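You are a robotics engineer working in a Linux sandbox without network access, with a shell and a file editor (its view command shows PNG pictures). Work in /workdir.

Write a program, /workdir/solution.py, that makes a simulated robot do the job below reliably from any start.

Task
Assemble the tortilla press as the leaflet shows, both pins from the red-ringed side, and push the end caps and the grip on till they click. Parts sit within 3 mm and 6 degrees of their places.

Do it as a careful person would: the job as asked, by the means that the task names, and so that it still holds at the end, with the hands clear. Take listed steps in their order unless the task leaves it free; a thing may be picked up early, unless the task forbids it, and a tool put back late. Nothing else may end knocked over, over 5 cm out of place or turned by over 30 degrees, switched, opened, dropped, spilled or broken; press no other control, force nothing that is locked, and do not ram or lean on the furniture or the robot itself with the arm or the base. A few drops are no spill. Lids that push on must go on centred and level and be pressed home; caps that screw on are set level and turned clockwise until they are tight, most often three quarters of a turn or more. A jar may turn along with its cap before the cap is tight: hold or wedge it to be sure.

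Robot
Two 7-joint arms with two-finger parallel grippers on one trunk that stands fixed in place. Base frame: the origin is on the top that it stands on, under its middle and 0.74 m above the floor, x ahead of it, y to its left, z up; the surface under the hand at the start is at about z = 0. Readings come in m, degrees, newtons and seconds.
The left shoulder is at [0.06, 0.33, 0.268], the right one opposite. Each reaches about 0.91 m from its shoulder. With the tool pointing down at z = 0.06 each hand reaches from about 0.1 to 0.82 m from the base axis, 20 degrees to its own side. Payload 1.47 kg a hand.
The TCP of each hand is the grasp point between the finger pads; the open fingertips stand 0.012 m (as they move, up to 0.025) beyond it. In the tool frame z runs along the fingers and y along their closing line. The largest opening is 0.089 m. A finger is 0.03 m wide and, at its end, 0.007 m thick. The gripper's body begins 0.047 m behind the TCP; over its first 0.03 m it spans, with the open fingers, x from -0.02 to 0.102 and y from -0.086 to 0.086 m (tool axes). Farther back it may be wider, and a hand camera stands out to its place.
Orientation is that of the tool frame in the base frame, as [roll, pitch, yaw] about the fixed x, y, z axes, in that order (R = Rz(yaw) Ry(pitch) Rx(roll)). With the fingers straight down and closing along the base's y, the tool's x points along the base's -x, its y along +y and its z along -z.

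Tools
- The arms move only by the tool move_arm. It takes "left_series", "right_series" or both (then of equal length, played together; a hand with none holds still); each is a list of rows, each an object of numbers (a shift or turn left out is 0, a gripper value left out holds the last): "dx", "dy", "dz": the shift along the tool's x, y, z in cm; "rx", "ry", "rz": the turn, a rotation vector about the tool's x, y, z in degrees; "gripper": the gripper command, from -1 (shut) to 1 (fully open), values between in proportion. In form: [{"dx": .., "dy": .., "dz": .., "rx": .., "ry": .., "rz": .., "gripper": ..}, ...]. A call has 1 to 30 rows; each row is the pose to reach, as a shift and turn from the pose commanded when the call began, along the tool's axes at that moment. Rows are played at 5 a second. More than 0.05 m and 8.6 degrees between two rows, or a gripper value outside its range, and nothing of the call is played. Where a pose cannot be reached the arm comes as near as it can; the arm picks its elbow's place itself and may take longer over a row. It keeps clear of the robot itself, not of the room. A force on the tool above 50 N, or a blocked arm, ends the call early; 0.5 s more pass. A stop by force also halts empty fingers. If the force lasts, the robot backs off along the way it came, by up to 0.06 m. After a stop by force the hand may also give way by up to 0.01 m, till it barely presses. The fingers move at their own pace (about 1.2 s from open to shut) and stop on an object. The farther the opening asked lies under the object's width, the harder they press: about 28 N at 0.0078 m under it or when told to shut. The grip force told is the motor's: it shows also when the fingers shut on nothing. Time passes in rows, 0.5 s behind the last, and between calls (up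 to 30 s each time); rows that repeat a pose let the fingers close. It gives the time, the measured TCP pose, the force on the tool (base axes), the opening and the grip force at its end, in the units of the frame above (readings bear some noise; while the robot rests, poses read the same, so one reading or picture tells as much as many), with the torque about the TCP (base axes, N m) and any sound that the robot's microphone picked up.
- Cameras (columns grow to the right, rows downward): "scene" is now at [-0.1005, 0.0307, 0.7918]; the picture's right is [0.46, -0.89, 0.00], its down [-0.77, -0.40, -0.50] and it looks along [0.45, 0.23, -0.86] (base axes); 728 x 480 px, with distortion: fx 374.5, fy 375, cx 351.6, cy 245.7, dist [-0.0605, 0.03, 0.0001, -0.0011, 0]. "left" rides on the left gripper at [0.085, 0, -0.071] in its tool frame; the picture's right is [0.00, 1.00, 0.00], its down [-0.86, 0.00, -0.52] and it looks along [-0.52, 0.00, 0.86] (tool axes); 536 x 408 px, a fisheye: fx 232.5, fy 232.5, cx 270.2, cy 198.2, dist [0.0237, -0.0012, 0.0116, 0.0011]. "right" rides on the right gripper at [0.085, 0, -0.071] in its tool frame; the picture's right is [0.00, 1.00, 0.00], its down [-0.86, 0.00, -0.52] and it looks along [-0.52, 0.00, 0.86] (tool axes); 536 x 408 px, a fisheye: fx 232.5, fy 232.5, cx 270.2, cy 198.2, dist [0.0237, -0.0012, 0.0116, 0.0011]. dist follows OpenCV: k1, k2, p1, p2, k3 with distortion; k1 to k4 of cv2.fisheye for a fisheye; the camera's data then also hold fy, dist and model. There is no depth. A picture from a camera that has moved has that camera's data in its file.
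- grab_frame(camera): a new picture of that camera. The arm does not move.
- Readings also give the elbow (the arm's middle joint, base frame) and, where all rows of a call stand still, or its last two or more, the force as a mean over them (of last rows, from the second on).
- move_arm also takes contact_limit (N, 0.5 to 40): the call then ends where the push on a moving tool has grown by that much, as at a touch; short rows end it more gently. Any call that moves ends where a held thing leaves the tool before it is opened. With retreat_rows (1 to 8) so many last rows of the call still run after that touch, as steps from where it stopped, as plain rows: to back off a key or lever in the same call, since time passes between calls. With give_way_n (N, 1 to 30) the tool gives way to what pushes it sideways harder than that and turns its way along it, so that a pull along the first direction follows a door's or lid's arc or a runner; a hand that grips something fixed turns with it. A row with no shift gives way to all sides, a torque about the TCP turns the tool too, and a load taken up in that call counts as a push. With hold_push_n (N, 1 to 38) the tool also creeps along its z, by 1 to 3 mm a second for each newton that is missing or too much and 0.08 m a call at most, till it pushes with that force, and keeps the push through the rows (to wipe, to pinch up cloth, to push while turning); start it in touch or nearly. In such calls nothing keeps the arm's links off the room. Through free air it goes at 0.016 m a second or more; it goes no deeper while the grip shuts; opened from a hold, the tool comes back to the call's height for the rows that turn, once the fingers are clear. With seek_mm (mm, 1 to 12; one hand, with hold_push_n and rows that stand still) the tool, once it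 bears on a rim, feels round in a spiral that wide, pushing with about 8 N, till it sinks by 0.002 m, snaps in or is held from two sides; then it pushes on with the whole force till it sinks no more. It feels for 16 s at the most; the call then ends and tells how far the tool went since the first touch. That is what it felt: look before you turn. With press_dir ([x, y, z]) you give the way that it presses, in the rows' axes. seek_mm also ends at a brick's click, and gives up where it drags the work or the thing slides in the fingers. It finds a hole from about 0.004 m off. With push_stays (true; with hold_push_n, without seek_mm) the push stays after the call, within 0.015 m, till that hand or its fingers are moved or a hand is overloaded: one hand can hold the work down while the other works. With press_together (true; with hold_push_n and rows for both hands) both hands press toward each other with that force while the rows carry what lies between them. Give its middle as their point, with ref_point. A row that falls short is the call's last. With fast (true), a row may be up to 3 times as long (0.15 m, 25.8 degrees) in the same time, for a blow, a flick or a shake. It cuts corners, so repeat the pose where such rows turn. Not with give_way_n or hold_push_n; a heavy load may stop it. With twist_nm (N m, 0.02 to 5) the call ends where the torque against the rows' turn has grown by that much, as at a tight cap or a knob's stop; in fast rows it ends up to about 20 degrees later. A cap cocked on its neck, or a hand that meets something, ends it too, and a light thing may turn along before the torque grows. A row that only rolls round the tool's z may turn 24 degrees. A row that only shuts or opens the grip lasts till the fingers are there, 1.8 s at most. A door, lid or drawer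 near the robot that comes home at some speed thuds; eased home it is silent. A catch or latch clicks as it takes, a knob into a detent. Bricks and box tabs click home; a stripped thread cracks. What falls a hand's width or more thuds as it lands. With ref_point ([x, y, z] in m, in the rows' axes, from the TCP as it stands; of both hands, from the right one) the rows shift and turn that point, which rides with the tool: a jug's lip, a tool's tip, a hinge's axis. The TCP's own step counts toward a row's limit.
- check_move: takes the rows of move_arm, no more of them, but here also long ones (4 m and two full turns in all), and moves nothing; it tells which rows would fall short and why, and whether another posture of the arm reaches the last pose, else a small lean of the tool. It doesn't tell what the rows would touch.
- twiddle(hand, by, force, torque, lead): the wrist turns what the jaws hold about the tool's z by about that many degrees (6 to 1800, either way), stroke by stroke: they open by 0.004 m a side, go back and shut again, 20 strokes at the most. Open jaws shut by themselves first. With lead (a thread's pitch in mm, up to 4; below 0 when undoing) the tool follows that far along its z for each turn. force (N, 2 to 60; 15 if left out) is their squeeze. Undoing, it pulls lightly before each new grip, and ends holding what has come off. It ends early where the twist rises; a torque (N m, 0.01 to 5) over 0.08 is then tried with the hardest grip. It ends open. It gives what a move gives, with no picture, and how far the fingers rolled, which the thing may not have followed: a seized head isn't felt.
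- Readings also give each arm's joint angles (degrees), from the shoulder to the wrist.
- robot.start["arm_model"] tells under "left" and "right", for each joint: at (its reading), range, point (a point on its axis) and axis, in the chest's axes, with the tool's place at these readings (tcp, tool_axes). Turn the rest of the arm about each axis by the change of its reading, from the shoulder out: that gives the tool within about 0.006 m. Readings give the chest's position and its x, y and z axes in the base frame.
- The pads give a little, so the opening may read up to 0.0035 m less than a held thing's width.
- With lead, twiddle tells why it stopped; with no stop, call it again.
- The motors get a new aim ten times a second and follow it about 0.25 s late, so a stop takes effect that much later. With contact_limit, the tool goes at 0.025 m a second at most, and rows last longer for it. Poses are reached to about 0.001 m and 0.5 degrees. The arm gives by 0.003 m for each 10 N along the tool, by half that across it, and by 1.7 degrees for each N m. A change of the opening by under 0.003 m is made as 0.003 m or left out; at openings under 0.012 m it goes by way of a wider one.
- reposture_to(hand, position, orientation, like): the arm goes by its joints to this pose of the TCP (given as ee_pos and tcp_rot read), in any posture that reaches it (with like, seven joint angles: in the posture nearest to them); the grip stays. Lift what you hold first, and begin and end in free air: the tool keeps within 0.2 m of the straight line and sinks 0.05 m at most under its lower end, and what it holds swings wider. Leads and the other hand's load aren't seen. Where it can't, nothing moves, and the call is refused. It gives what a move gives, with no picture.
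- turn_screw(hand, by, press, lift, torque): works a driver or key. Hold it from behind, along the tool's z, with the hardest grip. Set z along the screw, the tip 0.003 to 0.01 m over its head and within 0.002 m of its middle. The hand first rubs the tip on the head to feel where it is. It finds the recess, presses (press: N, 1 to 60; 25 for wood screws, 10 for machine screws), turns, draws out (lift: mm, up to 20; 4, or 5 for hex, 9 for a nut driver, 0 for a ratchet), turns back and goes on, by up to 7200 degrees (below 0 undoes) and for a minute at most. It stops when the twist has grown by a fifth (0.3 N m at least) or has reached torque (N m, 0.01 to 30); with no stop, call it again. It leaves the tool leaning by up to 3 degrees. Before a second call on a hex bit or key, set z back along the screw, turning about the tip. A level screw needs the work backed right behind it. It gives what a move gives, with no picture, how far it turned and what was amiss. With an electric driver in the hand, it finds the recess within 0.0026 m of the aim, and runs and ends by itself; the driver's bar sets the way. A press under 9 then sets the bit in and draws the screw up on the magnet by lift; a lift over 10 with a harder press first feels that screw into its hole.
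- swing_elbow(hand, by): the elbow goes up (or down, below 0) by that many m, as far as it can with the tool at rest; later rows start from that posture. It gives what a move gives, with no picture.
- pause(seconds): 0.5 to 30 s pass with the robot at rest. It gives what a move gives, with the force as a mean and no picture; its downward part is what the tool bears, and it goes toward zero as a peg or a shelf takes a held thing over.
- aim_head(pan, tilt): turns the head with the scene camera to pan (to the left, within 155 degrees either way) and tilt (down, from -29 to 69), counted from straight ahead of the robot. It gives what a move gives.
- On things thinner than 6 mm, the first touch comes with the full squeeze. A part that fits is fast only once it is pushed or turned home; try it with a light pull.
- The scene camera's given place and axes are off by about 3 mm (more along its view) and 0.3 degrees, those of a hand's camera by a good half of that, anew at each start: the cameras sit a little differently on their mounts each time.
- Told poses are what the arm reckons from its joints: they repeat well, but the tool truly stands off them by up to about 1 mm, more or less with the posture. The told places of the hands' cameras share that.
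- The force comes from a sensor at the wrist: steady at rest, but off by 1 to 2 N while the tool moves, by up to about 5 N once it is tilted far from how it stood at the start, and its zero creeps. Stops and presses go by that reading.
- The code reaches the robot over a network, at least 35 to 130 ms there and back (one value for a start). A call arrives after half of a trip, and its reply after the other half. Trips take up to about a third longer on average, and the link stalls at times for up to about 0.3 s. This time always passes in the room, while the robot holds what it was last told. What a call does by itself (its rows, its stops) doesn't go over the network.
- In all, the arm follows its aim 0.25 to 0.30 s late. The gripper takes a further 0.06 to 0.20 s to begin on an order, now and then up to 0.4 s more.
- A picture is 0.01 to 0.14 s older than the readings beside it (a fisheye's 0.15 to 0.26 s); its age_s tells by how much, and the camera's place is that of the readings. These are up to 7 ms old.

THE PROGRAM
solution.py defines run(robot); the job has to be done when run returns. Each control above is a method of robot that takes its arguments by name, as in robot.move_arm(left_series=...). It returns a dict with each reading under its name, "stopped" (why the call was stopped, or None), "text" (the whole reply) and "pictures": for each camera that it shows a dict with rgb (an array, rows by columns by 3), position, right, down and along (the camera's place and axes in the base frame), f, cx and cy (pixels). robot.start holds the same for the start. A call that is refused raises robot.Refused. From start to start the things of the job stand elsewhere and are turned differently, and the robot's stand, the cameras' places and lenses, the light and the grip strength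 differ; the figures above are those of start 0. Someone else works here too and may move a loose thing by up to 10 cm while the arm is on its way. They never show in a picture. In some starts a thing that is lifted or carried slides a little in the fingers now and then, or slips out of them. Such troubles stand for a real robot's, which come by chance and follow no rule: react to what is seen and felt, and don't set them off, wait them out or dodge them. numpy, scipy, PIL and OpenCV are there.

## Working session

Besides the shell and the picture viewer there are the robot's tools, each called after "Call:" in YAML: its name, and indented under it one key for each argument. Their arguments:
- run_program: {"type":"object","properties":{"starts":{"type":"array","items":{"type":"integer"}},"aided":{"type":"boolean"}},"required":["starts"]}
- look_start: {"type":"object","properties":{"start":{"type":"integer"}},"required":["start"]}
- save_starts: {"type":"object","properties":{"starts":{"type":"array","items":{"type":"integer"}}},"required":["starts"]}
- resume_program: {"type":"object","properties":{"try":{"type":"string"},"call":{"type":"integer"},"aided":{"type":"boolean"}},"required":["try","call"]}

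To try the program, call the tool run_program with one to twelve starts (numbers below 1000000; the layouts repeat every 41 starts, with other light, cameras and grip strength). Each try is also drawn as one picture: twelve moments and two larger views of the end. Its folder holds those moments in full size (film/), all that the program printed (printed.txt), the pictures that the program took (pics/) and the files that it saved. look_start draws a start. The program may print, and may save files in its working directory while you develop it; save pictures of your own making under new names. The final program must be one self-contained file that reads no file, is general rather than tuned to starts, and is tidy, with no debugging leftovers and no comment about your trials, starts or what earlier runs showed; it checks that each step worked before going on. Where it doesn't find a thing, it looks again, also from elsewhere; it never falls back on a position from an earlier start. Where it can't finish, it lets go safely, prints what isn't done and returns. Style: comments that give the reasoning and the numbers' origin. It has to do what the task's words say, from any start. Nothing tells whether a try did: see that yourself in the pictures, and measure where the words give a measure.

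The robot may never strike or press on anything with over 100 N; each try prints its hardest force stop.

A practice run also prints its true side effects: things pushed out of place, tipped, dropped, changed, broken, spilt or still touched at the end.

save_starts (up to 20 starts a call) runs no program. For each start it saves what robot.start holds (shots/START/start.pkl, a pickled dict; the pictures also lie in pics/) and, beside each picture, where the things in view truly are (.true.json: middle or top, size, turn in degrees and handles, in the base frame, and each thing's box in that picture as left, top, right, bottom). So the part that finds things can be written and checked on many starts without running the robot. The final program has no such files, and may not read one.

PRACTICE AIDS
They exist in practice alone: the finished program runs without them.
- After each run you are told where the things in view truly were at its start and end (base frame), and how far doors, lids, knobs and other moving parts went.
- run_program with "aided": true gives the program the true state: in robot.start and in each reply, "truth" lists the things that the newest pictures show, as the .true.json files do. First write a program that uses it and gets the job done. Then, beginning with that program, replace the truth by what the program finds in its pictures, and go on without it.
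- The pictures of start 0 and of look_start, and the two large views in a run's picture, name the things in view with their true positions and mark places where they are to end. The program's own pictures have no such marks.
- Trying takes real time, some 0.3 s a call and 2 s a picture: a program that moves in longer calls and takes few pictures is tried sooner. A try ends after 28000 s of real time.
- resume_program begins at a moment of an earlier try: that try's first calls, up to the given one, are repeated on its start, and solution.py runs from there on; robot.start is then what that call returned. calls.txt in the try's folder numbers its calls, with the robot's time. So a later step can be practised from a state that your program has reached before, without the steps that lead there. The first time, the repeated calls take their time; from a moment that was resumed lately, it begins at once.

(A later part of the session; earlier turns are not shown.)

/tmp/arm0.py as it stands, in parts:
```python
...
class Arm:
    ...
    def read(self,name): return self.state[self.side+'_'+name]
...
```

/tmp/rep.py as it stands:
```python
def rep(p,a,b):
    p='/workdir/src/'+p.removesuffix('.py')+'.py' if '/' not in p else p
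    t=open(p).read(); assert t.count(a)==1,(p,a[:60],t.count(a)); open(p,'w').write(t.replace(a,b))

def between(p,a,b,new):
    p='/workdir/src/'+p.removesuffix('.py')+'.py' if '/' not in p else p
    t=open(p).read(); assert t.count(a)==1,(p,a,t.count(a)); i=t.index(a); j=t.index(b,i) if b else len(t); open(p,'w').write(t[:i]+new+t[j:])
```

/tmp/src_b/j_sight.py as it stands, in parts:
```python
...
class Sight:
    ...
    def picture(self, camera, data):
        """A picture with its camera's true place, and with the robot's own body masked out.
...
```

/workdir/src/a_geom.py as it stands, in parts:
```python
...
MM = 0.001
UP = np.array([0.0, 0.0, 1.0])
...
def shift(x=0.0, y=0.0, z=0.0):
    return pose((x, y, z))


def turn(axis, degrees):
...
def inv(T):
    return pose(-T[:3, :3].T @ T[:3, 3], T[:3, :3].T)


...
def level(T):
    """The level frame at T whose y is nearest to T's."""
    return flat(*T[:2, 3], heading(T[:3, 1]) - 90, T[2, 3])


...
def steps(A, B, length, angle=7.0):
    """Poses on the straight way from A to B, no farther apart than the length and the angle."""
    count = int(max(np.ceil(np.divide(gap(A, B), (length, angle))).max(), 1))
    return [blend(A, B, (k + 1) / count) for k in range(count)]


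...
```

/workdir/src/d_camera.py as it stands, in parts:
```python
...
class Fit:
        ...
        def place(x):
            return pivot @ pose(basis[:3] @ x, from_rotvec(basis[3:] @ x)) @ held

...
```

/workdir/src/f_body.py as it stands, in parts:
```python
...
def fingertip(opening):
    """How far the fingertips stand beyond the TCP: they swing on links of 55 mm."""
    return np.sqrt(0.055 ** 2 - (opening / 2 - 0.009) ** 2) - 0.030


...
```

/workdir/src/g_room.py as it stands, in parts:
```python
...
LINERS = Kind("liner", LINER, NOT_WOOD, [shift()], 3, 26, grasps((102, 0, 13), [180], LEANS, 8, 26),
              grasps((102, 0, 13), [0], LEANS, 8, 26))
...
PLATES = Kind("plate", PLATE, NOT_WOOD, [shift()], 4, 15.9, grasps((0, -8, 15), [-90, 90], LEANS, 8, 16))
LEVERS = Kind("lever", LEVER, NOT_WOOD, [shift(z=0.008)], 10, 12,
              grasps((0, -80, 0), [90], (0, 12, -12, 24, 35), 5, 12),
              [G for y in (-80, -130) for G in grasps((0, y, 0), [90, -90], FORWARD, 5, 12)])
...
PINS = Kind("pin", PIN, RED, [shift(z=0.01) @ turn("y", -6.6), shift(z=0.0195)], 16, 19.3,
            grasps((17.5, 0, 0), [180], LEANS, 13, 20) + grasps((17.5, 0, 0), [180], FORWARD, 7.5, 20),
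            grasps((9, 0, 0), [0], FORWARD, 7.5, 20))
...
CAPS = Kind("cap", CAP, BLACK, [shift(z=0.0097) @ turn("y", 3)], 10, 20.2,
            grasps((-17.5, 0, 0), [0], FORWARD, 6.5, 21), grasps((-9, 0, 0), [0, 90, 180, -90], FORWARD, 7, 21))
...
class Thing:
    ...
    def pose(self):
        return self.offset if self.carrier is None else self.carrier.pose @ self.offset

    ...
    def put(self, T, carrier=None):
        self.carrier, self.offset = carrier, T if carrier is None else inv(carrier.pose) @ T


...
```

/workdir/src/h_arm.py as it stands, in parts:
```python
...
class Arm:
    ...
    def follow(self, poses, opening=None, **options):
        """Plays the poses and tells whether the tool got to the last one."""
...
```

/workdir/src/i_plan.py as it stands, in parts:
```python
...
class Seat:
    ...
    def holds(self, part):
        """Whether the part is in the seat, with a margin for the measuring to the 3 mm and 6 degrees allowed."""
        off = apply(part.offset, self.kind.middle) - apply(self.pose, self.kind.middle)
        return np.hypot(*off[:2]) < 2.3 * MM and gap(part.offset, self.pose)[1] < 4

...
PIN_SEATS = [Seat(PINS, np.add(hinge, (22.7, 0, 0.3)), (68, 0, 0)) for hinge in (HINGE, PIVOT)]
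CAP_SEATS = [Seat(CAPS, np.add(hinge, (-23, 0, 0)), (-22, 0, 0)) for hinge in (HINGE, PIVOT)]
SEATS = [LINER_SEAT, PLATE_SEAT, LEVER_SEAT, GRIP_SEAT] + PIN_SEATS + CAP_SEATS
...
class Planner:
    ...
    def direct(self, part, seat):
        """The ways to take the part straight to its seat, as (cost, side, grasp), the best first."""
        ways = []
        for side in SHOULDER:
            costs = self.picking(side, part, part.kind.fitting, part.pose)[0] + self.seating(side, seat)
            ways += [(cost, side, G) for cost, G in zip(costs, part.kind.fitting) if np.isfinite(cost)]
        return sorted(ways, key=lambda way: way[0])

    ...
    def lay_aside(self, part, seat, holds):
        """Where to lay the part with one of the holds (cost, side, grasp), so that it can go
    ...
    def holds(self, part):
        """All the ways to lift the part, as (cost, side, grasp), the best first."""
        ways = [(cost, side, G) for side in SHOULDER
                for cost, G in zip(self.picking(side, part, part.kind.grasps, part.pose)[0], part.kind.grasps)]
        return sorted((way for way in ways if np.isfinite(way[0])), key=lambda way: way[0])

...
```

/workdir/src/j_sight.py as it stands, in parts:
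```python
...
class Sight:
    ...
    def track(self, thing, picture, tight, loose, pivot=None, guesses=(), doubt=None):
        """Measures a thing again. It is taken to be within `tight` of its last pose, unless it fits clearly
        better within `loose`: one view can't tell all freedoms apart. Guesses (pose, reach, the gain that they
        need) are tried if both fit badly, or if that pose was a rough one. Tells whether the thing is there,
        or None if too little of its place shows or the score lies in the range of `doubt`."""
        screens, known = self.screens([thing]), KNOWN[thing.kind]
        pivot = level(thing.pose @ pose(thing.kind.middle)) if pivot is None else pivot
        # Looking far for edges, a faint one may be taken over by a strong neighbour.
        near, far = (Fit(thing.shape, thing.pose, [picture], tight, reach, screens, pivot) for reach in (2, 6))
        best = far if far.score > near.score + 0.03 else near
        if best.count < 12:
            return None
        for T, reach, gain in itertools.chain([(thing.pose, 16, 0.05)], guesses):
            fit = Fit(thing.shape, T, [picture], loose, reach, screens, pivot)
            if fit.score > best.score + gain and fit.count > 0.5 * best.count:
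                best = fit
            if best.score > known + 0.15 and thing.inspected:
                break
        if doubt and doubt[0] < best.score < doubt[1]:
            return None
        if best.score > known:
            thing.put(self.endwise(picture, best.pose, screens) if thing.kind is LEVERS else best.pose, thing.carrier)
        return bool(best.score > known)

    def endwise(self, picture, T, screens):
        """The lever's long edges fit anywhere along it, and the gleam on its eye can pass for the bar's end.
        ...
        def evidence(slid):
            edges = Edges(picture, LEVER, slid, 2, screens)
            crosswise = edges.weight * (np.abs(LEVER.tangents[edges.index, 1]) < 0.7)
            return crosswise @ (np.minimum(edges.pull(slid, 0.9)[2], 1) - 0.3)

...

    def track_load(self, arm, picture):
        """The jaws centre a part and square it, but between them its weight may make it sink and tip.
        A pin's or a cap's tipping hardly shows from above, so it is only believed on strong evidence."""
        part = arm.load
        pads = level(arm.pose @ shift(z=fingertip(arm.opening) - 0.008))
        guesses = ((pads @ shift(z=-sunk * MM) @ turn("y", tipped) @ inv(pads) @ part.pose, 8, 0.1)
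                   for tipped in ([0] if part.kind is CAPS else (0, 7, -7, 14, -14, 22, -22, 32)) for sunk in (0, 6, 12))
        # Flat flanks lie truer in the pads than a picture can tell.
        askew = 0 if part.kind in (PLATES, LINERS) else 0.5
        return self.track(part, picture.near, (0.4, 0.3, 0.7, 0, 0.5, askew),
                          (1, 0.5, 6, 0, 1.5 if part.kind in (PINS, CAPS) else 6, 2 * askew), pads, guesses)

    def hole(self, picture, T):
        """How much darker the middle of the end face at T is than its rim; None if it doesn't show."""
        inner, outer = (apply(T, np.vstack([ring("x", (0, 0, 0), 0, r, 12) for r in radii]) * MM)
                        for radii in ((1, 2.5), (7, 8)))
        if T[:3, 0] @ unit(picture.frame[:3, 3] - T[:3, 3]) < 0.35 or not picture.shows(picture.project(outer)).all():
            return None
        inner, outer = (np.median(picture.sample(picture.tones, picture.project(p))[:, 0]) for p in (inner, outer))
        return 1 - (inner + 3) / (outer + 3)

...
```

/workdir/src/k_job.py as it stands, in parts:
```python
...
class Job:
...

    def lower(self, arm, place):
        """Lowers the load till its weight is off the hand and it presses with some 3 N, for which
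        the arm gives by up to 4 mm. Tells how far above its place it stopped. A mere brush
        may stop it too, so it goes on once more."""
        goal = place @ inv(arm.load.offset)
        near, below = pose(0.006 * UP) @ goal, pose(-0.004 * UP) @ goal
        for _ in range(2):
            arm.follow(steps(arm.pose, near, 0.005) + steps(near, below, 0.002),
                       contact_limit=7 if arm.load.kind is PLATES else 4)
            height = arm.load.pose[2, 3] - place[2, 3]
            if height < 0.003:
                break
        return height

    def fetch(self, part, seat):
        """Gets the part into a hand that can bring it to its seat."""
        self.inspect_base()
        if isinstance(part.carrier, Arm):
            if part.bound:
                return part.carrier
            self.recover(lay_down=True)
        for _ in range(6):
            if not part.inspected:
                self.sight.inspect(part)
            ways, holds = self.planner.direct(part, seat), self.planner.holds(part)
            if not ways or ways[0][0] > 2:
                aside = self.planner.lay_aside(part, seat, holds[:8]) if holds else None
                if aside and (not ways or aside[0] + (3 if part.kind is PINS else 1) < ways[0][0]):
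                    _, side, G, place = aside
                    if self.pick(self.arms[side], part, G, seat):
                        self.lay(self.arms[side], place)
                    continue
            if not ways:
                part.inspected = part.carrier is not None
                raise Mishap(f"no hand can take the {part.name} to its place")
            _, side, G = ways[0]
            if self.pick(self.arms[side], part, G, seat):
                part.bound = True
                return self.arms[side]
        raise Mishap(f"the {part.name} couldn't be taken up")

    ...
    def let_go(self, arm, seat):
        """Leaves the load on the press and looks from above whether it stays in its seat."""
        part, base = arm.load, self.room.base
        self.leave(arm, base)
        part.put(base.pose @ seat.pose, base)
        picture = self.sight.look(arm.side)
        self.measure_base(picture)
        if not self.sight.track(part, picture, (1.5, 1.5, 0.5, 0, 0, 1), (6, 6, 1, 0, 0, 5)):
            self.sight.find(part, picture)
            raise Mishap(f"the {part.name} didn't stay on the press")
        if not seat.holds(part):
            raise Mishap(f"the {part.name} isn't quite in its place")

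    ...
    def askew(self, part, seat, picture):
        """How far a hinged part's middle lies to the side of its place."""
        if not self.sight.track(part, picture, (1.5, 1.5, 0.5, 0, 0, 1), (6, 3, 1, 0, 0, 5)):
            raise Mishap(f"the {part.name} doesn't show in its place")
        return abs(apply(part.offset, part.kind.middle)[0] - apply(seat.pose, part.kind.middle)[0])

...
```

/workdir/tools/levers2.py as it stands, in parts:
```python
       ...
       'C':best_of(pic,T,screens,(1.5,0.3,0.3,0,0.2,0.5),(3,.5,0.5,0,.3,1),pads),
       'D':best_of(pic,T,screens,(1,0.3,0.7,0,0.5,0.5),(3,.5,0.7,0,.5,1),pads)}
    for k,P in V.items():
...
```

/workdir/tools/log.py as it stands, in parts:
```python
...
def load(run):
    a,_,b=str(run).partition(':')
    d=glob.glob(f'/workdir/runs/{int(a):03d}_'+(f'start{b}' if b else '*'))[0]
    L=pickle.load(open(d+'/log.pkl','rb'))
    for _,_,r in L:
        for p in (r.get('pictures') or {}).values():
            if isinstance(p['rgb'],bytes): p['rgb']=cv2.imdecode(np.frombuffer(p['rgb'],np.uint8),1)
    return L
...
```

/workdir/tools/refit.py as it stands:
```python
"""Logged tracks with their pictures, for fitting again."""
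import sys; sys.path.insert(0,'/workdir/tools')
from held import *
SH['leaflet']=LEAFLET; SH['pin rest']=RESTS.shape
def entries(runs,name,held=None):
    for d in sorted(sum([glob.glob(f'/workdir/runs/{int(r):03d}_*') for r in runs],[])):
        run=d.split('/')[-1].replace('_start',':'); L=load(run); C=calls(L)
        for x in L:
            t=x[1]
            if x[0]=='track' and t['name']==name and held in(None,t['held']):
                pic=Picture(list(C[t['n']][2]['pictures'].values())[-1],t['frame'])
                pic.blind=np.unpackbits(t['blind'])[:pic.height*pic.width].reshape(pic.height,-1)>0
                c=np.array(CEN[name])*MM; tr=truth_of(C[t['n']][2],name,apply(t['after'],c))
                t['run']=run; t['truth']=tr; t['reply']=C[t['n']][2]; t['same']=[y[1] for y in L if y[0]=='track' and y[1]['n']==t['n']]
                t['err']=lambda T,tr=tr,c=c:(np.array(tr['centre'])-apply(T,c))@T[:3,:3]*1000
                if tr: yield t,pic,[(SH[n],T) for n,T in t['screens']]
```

```bash
cd /workdir && export OMP_NUM_THREADS=1 OPENBLAS_NUM_THREADS=1 && sed -i "s/'D':best_of(pic,T,screens,(1,0.3,0.7,0,0.5,0.5),(3,.5,0.7,0,.5,1),pads)/'E':best_of(pic,T,screens,(.4,0.3,0.7,0,0.5,0.5),(1,.5,1.5,0,1,1),pads)/" tools/levers2.py && python3 tools/levers2.py | tail -1; cat tools/rep.py; cat src/h_arm.py
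```

```text
E mean [ 0.12 -1.68 -0.06  0.02] x [0.4 1.2 1.5] y [ 0.9  1.8 44.2] z [0.4 1.2 3.8] p [0.2 0.6 2.1]

def rep(p,a,b):
    p='/workdir/src/'+p.removesuffix('.py')+'.py' if '/' not in p else p
    t=open(p).read(); assert t.count(a)==1,(p,a[:60],t.count(a)); open(p,'w').write(t.replace(a,b))

def between(p,a,b,new):
    p='/workdir/src/'+p.removesuffix('.py')+'.py' if '/' not in p else p
    t=open(p).read(); assert t.count(a)==1,(p,a,t.count(a)); i=t.index(a); j=t.index(b,i) if b else len(t); open(p,'w').write(t[:i]+new+t[j:])


# ----------------------------------------------------------------------------
# Moving the arms
# ----------------------------------------------------------------------------

class Link:
    """The robot's calls and its latest readings."""

    def __init__(self, robot):
        self.robot, self.readings, self.heard = robot, dict(robot.start), ""

    def call(self, name, **arguments):
        try:
            reply = getattr(self.robot, name)(**arguments)
        except self.robot.Refused as refusal:
            raise Mishap(f"{name} was refused: {refusal}") from None
        self.readings.update(reply)
        self.heard += reply.get("heard") or ""
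        return reply


class Arm:
    """One arm. Rows count from the commanded pose, which is carried along in `pose`: readings are
    noisier than the arm's moves, so they only take over where a move didn't end as asked."""

    def __init__(self, link, room, side):
        self.link, self.room, self.side = link, room, side
        # The other arm; what this one holds; where its last slide began; where it last met something unforeseen.
        self.other = self.load = self.way_out = self.met = None
        self.gripping = False
        self.pose = self.measured

    def reading(self, name):
        return self.link.readings[f"{self.side}_{name}"]

    @property
    def measured(self):
        return pose(self.reading("ee_pos"), Rotation.from_euler("xyz", self.reading("tcp_rot"), True).as_matrix())

    @property
    def opening(self):
        return self.reading("opening")

    @property
    def push(self):
        return float(np.linalg.norm(self.reading("wrist_force")))

    @property
    def posture(self):
        return Posture(self.side, self.pose, self.opening, self.reading("elbow"))

    def rows(self, poses, opening=None):
        rows = []
        for D in inv(self.pose) @ np.array(poses):
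            values = np.r_[100 * D[:3, 3], np.degrees(rotvec(D))].tolist()
            rows.append(dict(zip(("dx", "dy", "dz", "rx", "ry", "rz"), values)))
            if opening is not None:
                rows[-1]["gripper"] = float(np.clip(2 * opening / OPEN - 1, -1, 1))
        return {f"{self.side}_series": rows}

    def follow(self, poses, opening=None, **options):
        """Plays the poses and tells whether the tool got to the last one."""
        for k in range(0, len(poses), 30):
            batch = poses[k:k + 30]
            reply = self.link.call("move_arm", **self.rows(batch, opening), **options)
            # Under load the arm gives by up to 0.6 mm and 0.1 degrees for each newton.
            distance, angle = gap(self.measured, batch[-1])
            arrived = not reply["stopped"] and distance < 0.006 + 0.6 * MM * self.push and angle < 3 + 0.1 * self.push
            self.pose = batch[-1] if arrived else self.measured
            if self.load and self.opening < self.load.kind.width - 5 * MM:
                part, self.load, self.gripping = self.load, None, False
                part.put(part.kind.lying(*part.middle[:2], yaw_of(part.pose)))
                part.inspected = False
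                raise Mishap(f"the {part.name} slipped out of the fingers")
            if not arrived:
                if not reply["stopped"]:
                    self.room.missed[self.side].append(poses[-1])
                return False
        return True

    def line(self, goal, step=0.02, **options):
        """Straight to the goal. Its repeat lets the arm, which lags, come to rest before a picture."""
        return self.follow(steps(self.pose, goal, step) + [goal], **options)

    def descend(self, goal, force):
        """Level to above the goal, then down to it, unless something is in the way."""
        above = moved(goal, max(self.pose[2, 3] - goal[2, 3] - 0.005, 0) * UP)
        poses = steps(self.pose, above, 0.005) + steps(above, goal, 0.005) + [goal]
        if self.follow(poses, contact_limit=force) or gap(self.pose, goal)[0] < 0.0025:
            return True
        self.met = self.pose[:3, 3]
        return False

    def lift(self, height):
        return self.line(moved(self.pose, height * UP))

    def draw_back(self):
        """Back to where a slide began. Tells whether the load came along freely."""
        start, self.way_out = self.way_out, None
        return start is None or self.line(start, 0.004, contact_limit=10)

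    def ease(self):
        """Gives way to what the hand pushes against, so that the arm doesn't spring when it lets go."""
        for _ in range(3):
            if self.push > 3:
                self.line(moved(self.pose, 0.5 * MM * np.array(self.reading("wrist_force"))), 0.004)

    def grip(self):
        self.follow([self.pose], 0)
        self.follow([self.pose])
        self.gripping = True
        return self.opening

    def release(self, opening):
        if self.load:
            self.load.put(self.load.pose)
        self.load, self.gripping, self.way_out = None, False, None
        self.follow([self.pose], opening)

    def polar(self, T, roll):
        """Radius, bearing and height from the arm's foot, and twist, lean and tilt. Moving evenly in these
        goes round the foot and winds the last joint the way that it can."""
        tilt, lean, yaw = Rotation.from_matrix((T @ turn("x", 180))[:3, :3]).as_euler("xyz", True)
        out = T[:2, 3] - SHOULDER[self.side][:2]
        return np.array([np.hypot(*out), heading(out), T[2, 3], roll + wrap(yaw - heading(out) - roll), lean, tilt])

    def unpolar(self, radius, bearing, z, twist, lean=0, tilt=0):
        return flat(*SHOULDER[self.side][:2], bearing, z) @ upright((radius, 0, 0), twist, lean) @ turn("x", tilt)

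    def detours(self, a, b):
        """Pairs of stations between two poses (as in `polar`): at several heights and radii, then at random."""
        for rise, radius in itertools.product((None, 0, 0.04, 0.09, 0.15, 0.22), (None, 0.32, 0.45)):
            ups = [a.copy(), b.copy()]
            for up in ups:
                up[2] = up[2] if rise is None else max(a[2], b[2]) + rise
                if radius:
                    up[0], up[4] = radius, up[4] if self.load else 0
            yield ups
        chance = np.random.default_rng(0)
        while True:
            ups = a + np.sort(chance.random((2, 6)), 0) * (b - a)
            ups[:, 0], ups[:, 2] = chance.uniform(0.2, 0.55, 2), max(a[2], b[2]) + chance.uniform(0, 0.2, 2)
            yield list(ups + chance.normal(0, (0, 10, 0, 20, 10, 0), (2, 6)))

    def route(self, goal, openings, avoid):
        """The shortest of some ways to the goal that keep their distance. They are checked every half row."""
        a = self.polar(self.pose, self.reading("joint angles")[6] * (1 if self.side == "left" else -1))
        b = self.polar(goal, Posture(self.side, goal).roll[0])
        if abs(a[3] + wrap(b[3] - a[3])) < 188:
            b[3] = a[3] + wrap(b[3] - a[3])
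        best, poses = np.inf, None
        for tried, ups in enumerate(itertools.islice(self.detours(a, b), 300)):
            if tried >= 18 and best < 100 + tried / 3:
                break
            way = [self.pose]
            for p, q in zip([a] + ups, ups + [b]):
                d = q - p
                length = np.linalg.norm((d[0], np.radians(d[1]) * max(p[0], q[0]), d[2]))
                count = 2 * int(np.ceil(max(length / 0.035, np.linalg.norm((d[1] + d[3], d[4], d[5])) / 7.5)))
                way += [self.unpolar(*(p + d * (k + 1) / count)) for k in range(count)]
            if len(way) / 2 < best:
                cost = len(way) / 2 + self.risk(way, openings, avoid)
                if cost < best:
                    best, poses = cost, way[2::2] + [goal]
        if poses is None:
            self.room.missed[self.side].append(goal)
            raise Mishap(f"the {self.side} arm has no free way")
        return poses

    def risk(self, way, openings, avoid):
        """A way should keep 25 mm off everything and 10 mm inside the reach, except near its ends."""
        postures = [Posture(self.side, way, opening) for opening in openings]
        free = np.min([self.room.clearance(posture, load=self.load) for posture in postures], 0)
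        if avoid:
            free = np.minimum(free, apart(postures[-1].balls(), self.other.posture.balls())[:, 0] - 0.02)
        risk, grown = 0, 0.005 * np.arange(len(way))
        for margin, wanted in ((free, 0.025), (postures[0].slack(), 0.01)):
            eased = np.minimum(margin[0] + grown, margin[-1] + grown[::-1])
            if (margin < np.minimum(eased - 0.012, 0.002)).any():
                return np.inf
            lacking = np.maximum(np.minimum(eased, wanted) - margin, 0)
            risk += 2500 * lacking.max() + 50 * lacking.sum()
        return risk

    def go(self, goal, opening=None, then=()):
        """Through free air to the goal. The other arm steps aside, also for the poses to come."""
        with contextlib.suppress(Mishap):
            self.unwind()
        # The fingers move on the way: open, they reach wider, and half shut, they reach lower.
        least, most = sorted((self.opening, opening or self.opening))
        poses = self.route(goal, np.linspace(least, most, 1 + round((most - least) / 0.025)), self.other.gripping)
        swept = Posture(self.side, poses[::2] + [goal] + list(then), most).balls()
        if not self.other.gripping and apart(swept, self.other.posture.balls()).min() < 0.05:
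            self.other.retire(swept, (0.26, 0.36), (0.16, 0.28))
        self.travel(poses, opening)

    def travel(self, poses, opening=None):
        """Turning swings the elbow out, where the planning doesn't expect it. So a way is gone in legs
        of eight rows at most, and the elbow is raised again after each."""
        for leg in np.array_split(poses, np.ceil(len(poses) / 8)):
            arrived = self.follow(leg, opening)
            # In free air the sensor shows up to 5 N of error, and the plate's 5 N of weight.
            touched = self.link.readings["stopped"] or self.push > (13 if self.load else 8)
            natural = Posture(self.side, self.pose)
            astray = natural.elbow[0] - self.reading("elbow")
            if np.linalg.norm(astray) > 0.1 and abs(natural.roll[0]) < 160:
                self.link.call("swing_elbow", hand=self.side, by=float(abs(astray[2]) + 0.01))
            if touched:
                self.met = self.pose[:3, 3]
                raise Mishap(f"the {self.side} hand met something on its way")
        if not arrived:
            raise Mishap(f"the {self.side} hand didn't get where it should")

    def retire(self, swept, radii, heights):
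        """Goes to a free place nearby, at one of the radii and heights, away from what the other arm sweeps."""
        twist, outward = np.clip(self.posture.roll[0], -90, 90), np.sign(SHOULDER[self.side][1])
        # Farther inward than 60 degrees, the hand would be shut in behind the camera's pole.
        places = np.array([self.unpolar(radius, outward * bearing, z, twist)
                           for radius in radii for bearing in range(-60, 136, 15) for z in heights])
        free = apart(Posture(self.side, places, self.opening).balls(), swept).min(1)
        cost = (self.room.strain(self.side, places, self.opening) + 10 * ramp(free, 0.1)
                + np.linalg.norm(places[:, :3, 3] - self.pose[:3, 3], axis=1))
        for k in np.argsort(cost)[:min(12, np.isfinite(cost).sum())]:
            with contextlib.suppress(Mishap):
                return self.travel(self.route(places[k], [self.opening], True))
        raise Mishap(f"the {self.side} arm can't make way")

    def unwind(self):
        """While the upper arm stands upright, joints 1 and 3 may turn against each other, and end up half
        a turn off, near their ends. There (389 mm out, 160 mm up) they can be turned back with the hand still."""
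        if abs(self.reading("joint angles")[2]) > 100 and not self.gripping:
            self.retire(self.other.posture.balls(), [0.389], [0.16])
            self.link.call("swing_elbow", hand=self.side, by=0.2)
            first, _, third, *others = self.reading("joint angles")
            self.link.call("reposture_to", hand=self.side, position=self.reading("ee_pos"),
                           orientation=self.reading("tcp_rot"), like=[wrap(first + third), 0, 0, *others])
            self.pose = self.measured
```

```bash
cd /workdir && export OMP_NUM_THREADS=1 OPENBLAS_NUM_THREADS=1 && python3 - <<'E'
exec(open('/workdir/tools/rep.py').read())
rep('j_sight','''            thing.put(self.endwise(picture, best.pose, screens) if thing.kind is LEVERS else best.pose, thing.carrier)
''','''            lying_lever = thing.kind is LEVERS and not isinstance(thing.carrier, Arm)
            thing.put(self.endwise(picture, best.pose, screens) if lying_lever else best.pose, thing.carrier)
''')
between('j_sight','    def track_load(','    def hole(','''    def track_load(self, arm, picture):
        """The jaws centre a part and square it, but between them its weight may make it sink and tip.
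        From above that hardly shows on a narrow part, so there it is only believed on strong evidence."""
        part = arm.load
        pads = level(arm.pose @ shift(z=fingertip(arm.opening) - 0.008))
        guesses = ((pads @ shift(z=-sunk * MM) @ turn("y", tipped) @ inv(pads) @ part.pose, 8, 0.1)
                   for tipped in ([0] if part.kind is CAPS else (0, 7, -7, 14, -14, 22, -22, 32)) for sunk in (0, 6, 12))
        sinking, tipping = {PINS: (6, 1.5), CAPS: (6, 1.5), LEVERS: (1.5, 1)}.get(part.kind, (6, 6))
        # Flat flanks lie truer in the pads than a picture can tell.
        askew = 0 if part.kind in (PLATES, LINERS) else 0.5
        return self.track(part, picture.near, (0.4, 0.3, 0.7, 0, 0.5, askew), (1, 0.5, sinking, 0, tipping, 2 * askew),
                          pads, guesses)

''')
between('k_job','    def lower(','    def fetch(','''    def lower(self, arm, place):
        """Lowers the load till its weight is off the hand and it presses with some 3 N, for which the arm
        gives by up to 4 mm. Tells how far above its place it stopped. A mere brush may stop it too, so it
        goes on once more; a lever that has tipped in the fingers is then pressed level, which takes 4 N."""
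        goal = place @ inv(arm.load.offset)
        near, below = pose(0.006 * UP) @ goal, pose(-0.004 * UP) @ goal
        for limit in {PLATES: (7, 7), LEVERS: (4, 9)}.get(arm.load.kind, (4, 4)):
            arm.follow(steps(arm.pose, near, 0.005) + steps(near, below, 0.002), contact_limit=limit)
            height = arm.load.pose[2, 3] - place[2, 3]
            if height < 0.003:
                break
        return height

''')
rep('k_job','''            ways, holds = self.planner.direct(part, seat), self.planner.holds(part)
            if not ways or ways[0][0] > 2:
                aside = self.planner.lay_aside(part, seat, holds[:8]) if holds else None
                if aside and (not ways or aside[0] + (3 if part.kind is PINS else 1) < ways[0][0]):
''','''            ways, holds = self.planner.direct(part, seat), self.planner.holds(part)
            # Grey on grey, the lever's ends don't show well on the press; on the table they do.
            by_table = not ways or part.kind is LEVERS and part.carrier is not None
            if by_table or ways[0][0] > 2:
                aside = self.planner.lay_aside(part, seat, holds[:8]) if holds else None
                if aside and (by_table or aside[0] + (3 if part.kind is PINS else 1) < ways[0][0]):
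''')
rep('k_job','''        if not self.sight.track(part, picture, (1.5, 1.5, 0.5, 0, 0, 1), (6, 6, 1, 0, 0, 5)):
            self.sight.find''','''        if not self.sight.track(part, picture, (1.5, 1.5, 0, 0, 0, 1), (6, 6, 0, 0, 0, 5)):
            self.sight.find''')
rep('k_job','''(1.5, 1.5, 0.5, 0, 0, 1), (6, 3, 1, 0, 0, 5)''','''(1.5, 1.5, 0, 0, 0, 1), (6, 3, 0, 0, 0, 5)''')
rep('i_plan','np.add(hinge, (-23, 0, 0))','np.add(hinge, (-23, 0, -0.3))')
E
sed -n 75,227p src/i_plan.py; grep -h "slipped" runs/0{17,18,19,20,21,22,23,24,25,27}_*/trace.txt | sort | uniq -c; for f in $(grep -l "lever slipped" runs/0{17,18,19,20,21,22,23,24,25,27}_*/trace.txt); do echo $f; grep -B3 -A4 "lever slipped" $f | cut -c1-120; done | head -70
```

```text
        return cost

    def working(self, side, tools, opening):
        """The cost of each of the tool poses at the press."""
        poses = self.room.base.pose @ np.array(tools)
        return self.room.strain(side, [poses, pose(HOVER) @ poses], opening, self.room.press).max(0) + leaning(tools)

    def holding(self, side, poses):
        """The cost of each hold for the other hand, per pose of this one."""
        other = OTHER[side]
        free = apart(Posture(side, poses, GRIPS.opening).balls(),
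                     Posture(other, self.room.base.pose @ np.array(HOLDS), HOLD_OPENING).balls()) - 0.03
        return self.working(other, HOLDS, HOLD_OPENING) + np.where(free > 0, ramp(free, 0.04), np.inf)

    def direct(self, part, seat):
        """The ways to take the part straight to its seat, as (cost, side, grasp), the best first."""
        ways = []
        for side in SHOULDER:
            costs = self.picking(side, part, part.kind.fitting, part.pose)[0] + self.seating(side, seat)
            ways += [(cost, side, G) for cost, G in zip(costs, part.kind.fitting) if np.isfinite(cost)]
        return sorted(ways, key=lambda way: way[0])

    def spots(self, part):
        """Free places on the table for the part, the nearest first."""
        table = self.room.table
        places = np.array([table.frame @ part.kind.lying(x, y, yaw)
                           for x in np.arange(-table.half[0], table.half[0], 0.05)
                           for y in np.arange(-table.half[1], table.half[1], 0.05) for yaw in range(0, 360, 45)])
        places = places[np.argsort(np.linalg.norm(places[:, :2, 3] - part.pose[:2, 3], axis=1))]
        for batch in np.array_split(places, 20):
            hulls = part.shape.hull @ batch[:, :3, :3].transpose(0, 2, 1) + batch[:, None, :3, 3]
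            free = batch[self.room.distance(hulls, [part]).min(1) > 0.035]
            if len(free):
                yield free

    def resting_place(self, side, part):
        """Where to put the load down: where it came from, or else nearby."""
        G = [inv(part.offset)]
        if part.home is not None and self.picking(side, part, G, pose(0.004 * UP) @ part.home).min() < 4:
            return part.home
        for places in self.spots(part):
            costs = self.picking(side, part, G, pose(0.006 * UP) @ places)[:, 0]
            if costs.min() < leaning(part.offset) + 0.5:
                return places[costs.argmin()]
        raise Mishap(f"there is no room to lay the {part.name} down")

    def lay_aside(self, part, seat, holds):
        """Where to lay the part with one of the holds (cost, side, grasp), so that it can go
        straight to its seat from there. Gives (cost, side, grasp, place), or None."""
        seating, best = {side: self.seating(side, seat) for side in SHOULDER}, (np.inf,)
        for rank, places in enumerate(self.spots(part)):
            if best[0] < 0.1 * rank + min(hold[0] for hold in holds) + min(map(min, seating.values())) + 0.2:
                break
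            onward = np.min([(self.picking(side, part, part.kind.fitting, places) + seating[side]).min(1)
                             for side in SHOULDER], 0)
            places, onward = places[np.isfinite(onward)], onward[np.isfinite(onward)]
            for cost, side, G in holds if len(places) else ():
                costs = cost + 0.1 * rank + onward + self.picking(side, part, [G], places)[:, 0]
                if costs.min() < best[0]:
                    best = costs.min(), side, G, places[costs.argmin()]
        return best if np.isfinite(best[0]) else None

    def handover(self, side, part):
        """A free spot over which the other hand can take the lever by its other flanks, both hands leaning
        by 45 degrees. Gives the two tool poses and the lever's pose as the other hand has it."""
        G, other, opening = inv(part.offset), OTHER[side], part.kind.opening
        # The fingers are 30 mm wide; they keep 25 or 35 mm apart on the bar.
        y = apply(G, 0.02 * UP)[1] / MM
        takes = [H for by in (55, 65) for H in grasps((0, y - by if y > -100 else y + by, 0), [90, -90], [0], 5, 12)]
        best = (np.inf,)
        for places in self.spots(part):
            for roll, H, height in itertools.product((45, -45), takes, (0.1, 0.16)):
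                held, taken = (pose(height * UP) @ places @ turn("y", angle) for angle in (-roll, roll))
                costs = self.room.strain(side, held @ G, opening) + self.room.strain(
                    other, [taken @ H, taken @ H @ shift(z=-0.05)], opening).max(0)
                for k in np.argsort(costs)[:3]:
                    giving, taking = held[k] @ G, taken[k] @ H
                    if costs[k] < best[0] and apart(Posture(side, giving, opening).balls(),
                                                    Posture(other, taking, opening).balls()) > 0.01:
                        best = costs[k], giving, taking, taken[k]
            if best[0] < 0.5:
                break
        if not np.isfinite(best[0]):
            raise Mishap("the hands can't meet to turn the lever")
        return best[1:]

    def holds(self, part):
        """All the ways to lift the part, as (cost, side, grasp), the best first."""
        ways = [(cost, side, G) for side in SHOULDER
                for cost, G in zip(self.picking(side, part, part.kind.grasps, part.pose)[0], part.kind.grasps)]
        return sorted((way for way in ways if np.isfinite(way[0])), key=lambda way: way[0])

    def remaining(self, place, pickings, limit):
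        """The cost of the steps from the first pin on, with the press at that place."""
        room, total = self.room, 0
        with room.supposing():
            room.base.put(place)
            for k in (4, 6, 2, 5, 7, 3):
                part, seat = room.parts[k], SEATS[k]
                total += min((self.seating(side, seat) + pickings[part, side]).min() for side in SHOULDER)
                part.put(place @ seat.pose, room.base)
                if part.kind is CAPS:
                    total += min(self.working(side, SQUEEZES[k - 6], OPEN).min() for side in SHOULDER)
                if total > limit:
                    return np.inf
        return total

    def work_place(self):
        """If the arms can't do the rest well where the press stands: the side, the tool pose
        on the press and the press's poses on the way to a better place. Else None."""
        start = self.room.base.pose
        # A part that can't go straight to its seat has to be laid down between. A pin could roll away then.
        pickings = {(part, side): np.minimum(self.picking(side, part, part.kind.fitting, part.pose)[0],
                                             4 if part.kind is PINS else 0.5)
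                    for part in self.room.parts[2:] for side in SHOULDER}
        best, way = self.remaining(start, pickings, np.inf), None
        moves = [(2 + 6 * np.hypot(x, y) + abs(yaw) / 60, moved(start @ turn("z", yaw), (x, y, 0)))
                 for x in np.arange(-0.2, 0.21, 0.04) for y in np.arange(-0.28, 0.29, 0.04)
                 for yaw in range(-90, 91, 15)]
        for cost, goal in sorted(moves, key=lambda move: move[0]):
            if cost >= best:
                break
            if not self.stands_free([goal]):
                continue
            cost += self.remaining(goal, pickings, best - cost)
            if cost < best:
                strain, *tow = self.tow(goal)
                if cost + strain < best:
                    best, way = cost + strain, tow
        return way

    def stands_free(self, places):
        hull = np.vstack([apply(inv(self.room.base.pose) @ t.pose, t.shape.hull[::2]) for t in self.room.press])
        return self.room.distance(np.array([apply(T, hull) for T in places]), self.room.press).min() > 0.012

    def tow(self, goal):
        """Drawn by its far tongue, the press turns about a point 40 mm to the other side of its middle,
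        like a cart. So it is turned, moved along its y and turned again; the jaws then bear no twist."""
        base, start, axle = self.room.base, self.room.base.pose, shift(0, -0.04, 0)
        a, b = start @ axle, goal @ axle
        course = wrap(2 * (heading(b[:2, 3] - a[:2, 3]) - heading(a[:2, 1]))) / 2 if gap(a, b)[0] > 0.01 else 0
        stations = [a, a @ turn("z", course), pose(b[:3, 3], (a @ turn("z", course))[:3, :3]), b]
        places = [start] + [T @ inv(axle) for A, B in zip(stations, stations[1:]) for T in steps(A, B, 0.01, 4)]
        best = np.inf, None, None, places
        if self.stands_free(places[3::2]):
            for side, G in itertools.product(SHOULDER, TOWS):
                poses = np.array(places) @ G
                with self.room.supposing():
                    base.put(shift(0, 0, -1))
                    cost = self.room.strain(side, [poses, pose(HOVER) @ poses], TOW_OPENING).max()
                if cost < best[0] and np.ptp(Posture(side, poses).roll) < 180:
                    best = cost, side, G, places
        return best
      1     raise Mishap(f"the {part.name} slipped out of the fingers")
      1 <run_path>.Mishap: the lever slipped out of the fingers
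      1 CRASH <run_path>.Mishap: the lever slipped out of the fingers
     10 Mishap: the lever slipped out of the fingers
      5 Mishap: the liner slipped out of the fingers
      9 Mishap: the plate slipped out of the fingers
runs/019_start4/trace.txt
   #155 t=268.5 l lim=6 F=[-0.6, -0.1, 0.4] w=0.0264 
#158 t=272.1 present left
   #160 t=275.6 l lim=None F=[-0.2, 0.0, 0.4] w=0.0 LEFT
Mishap: the lever slipped out of the fingers
#162 t=276.7 recover 
#164 t=280.6 inspect lever
   #166 search lever(488.2 541.1 8.0 | 0.0 0.0 -91.0)
   #168 search lever MISSING
runs/020_start19/trace.txt
   #193 t=352.2 l lim=6 F=[0.2, 0.1, 0.0] w=0.0256 
#196 t=355.9 present left
   #198 t=360.3 l lim=None F=[0.1, 0.6, 0.0] w=0.0 LEFT
Mishap: the lever slipped out of the fingers
#200 t=361.4 recover 
#202 t=365.1 inspect lever
   #204 search lever(440.7 451.8 8.0 | 0.0 0.0 -83.7)
   #206 search lever(440.3 452.0 8.0 | 0.0 0.0 -83.5)
runs/020_start21/trace.txt
#144 t=246.8 present right
   swing {'hand': 'left', 'by': 0.16956347978282893} [106.9, -45.2, 9.7, 144.9, 6.8, 79.9, -97.4]
   #148 t=259.2 r lim=None F=[-0.1, 0.5, 0.3] w=0.0 LEFT
Mishap: the lever slipped out of the fingers
#150 t=260.3 recover 
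#152 t=263.7 inspect lever
   #154 search lever(336.0 215.1 8.0 | 0.0 0.0 -55.8)
   #156 search lever(338.6 213.4 8.0 | 0.0 0.0 -56.0)
runs/020_start24/trace.txt
   #171 t=288.0 l lim=6 F=[0.1, -0.3, 0.1] w=0.0255 
#174 t=292.4 present left
   #175 t=294.6 l lim=None F=[0.2, 0.0, 0.3] w=0.0 LEFT
Mishap: the lever slipped out of the fingers
#177 t=295.6 recover 
#179 t=299.3 inspect lever
   #181 search lever(415.0 492.5 8.0 | 0.0 0.0 -89.9)
   #183 search lever(415.1 493.2 8.0 | 0.0 0.0 -89.9)
--
   #186 t=308.4 l lim=6 F=[-0.1, -0.5, 0.1] w=0.0255 
#189 t=311.9 present left
   #190 t=313.4 l lim=None F=[0.3, -0.3, 0.3] w=0.0 LEFT
Mishap: the lever slipped out of the fingers
#192 t=314.5 recover 
#194 t=318.1 inspect lever
   #196 search lever(229.0 430.6 8.0 | 0.0 0.0 90.8)
   #198 search lever(458.2 432.6 8.0 | 0.0 0.0 -90.2)
runs/020_start27/trace.txt
   #198 t=342.9 l lim=6 F=[-0.3, -0.9, -0.5] w=0.0265 
#201 t=346.7 present left
   #202 t=349.6 l lim=None F=[-0.2, -0.9, -1.0] w=0.0 LEFT
Mishap: the lever slipped out of the fingers
#204 t=350.7 recover 
#206 t=354.3 inspect lever
   #208 search lever(539.8 129.0 8.0 | 0.0 0.0 -134.4)
   #210 search lever(540.4 129.2 8.0 | 0.0 0.0 -134.2)
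runs/022_start38/trace.txt
   #13 t=33.2 l lim=6 F=[-0.1, -0.2, 0.0] w=0.0264 
#16 t=36.9 roll_over left
   #18 t=43.7 l lim=None F=[-0.8, 0.0, 0.0] w=0.0 LEFT
CRASH <run_path>.Mishap: the lever slipped out of the fingers
Traceback (most recent call last):
  File "solution.py", line 2148, in run
    _run(_Recorder(robot))
    ~~~~^^^^^^^^^^^^^^^^^^
--
           ~~~~~~~~~~~^^^^^^^^^^^^^^^^
  File "solution.py", line 950, in follow
    raise Mishap(f"the {part.name} slipped out of the fingers")
<run_path>.Mishap: the lever slipped out of the fingers

END calls=18 t=43.7 cpu=13
```

```bash
cd /workdir && python3 tools/build.py && cat tools/build.py && python3 -c "import ast;ast.parse(open('solution.py').read())"
```

```text
2289 lines
import glob,sys,os
s=''.join(open(f).read() for f in sorted(glob.glob('/workdir/src/*.py')))
if 'final' not in sys.argv:
    for a in sys.argv[1:]: s+=open(f'/workdir/tools/test_{a}.py').read()
    s+=open('/workdir/tools/recorder.py').read()
open('/workdir/solution.py','w').write(s); compile(s,'solution.py','exec'); print(len(s.splitlines()),'lines')
```

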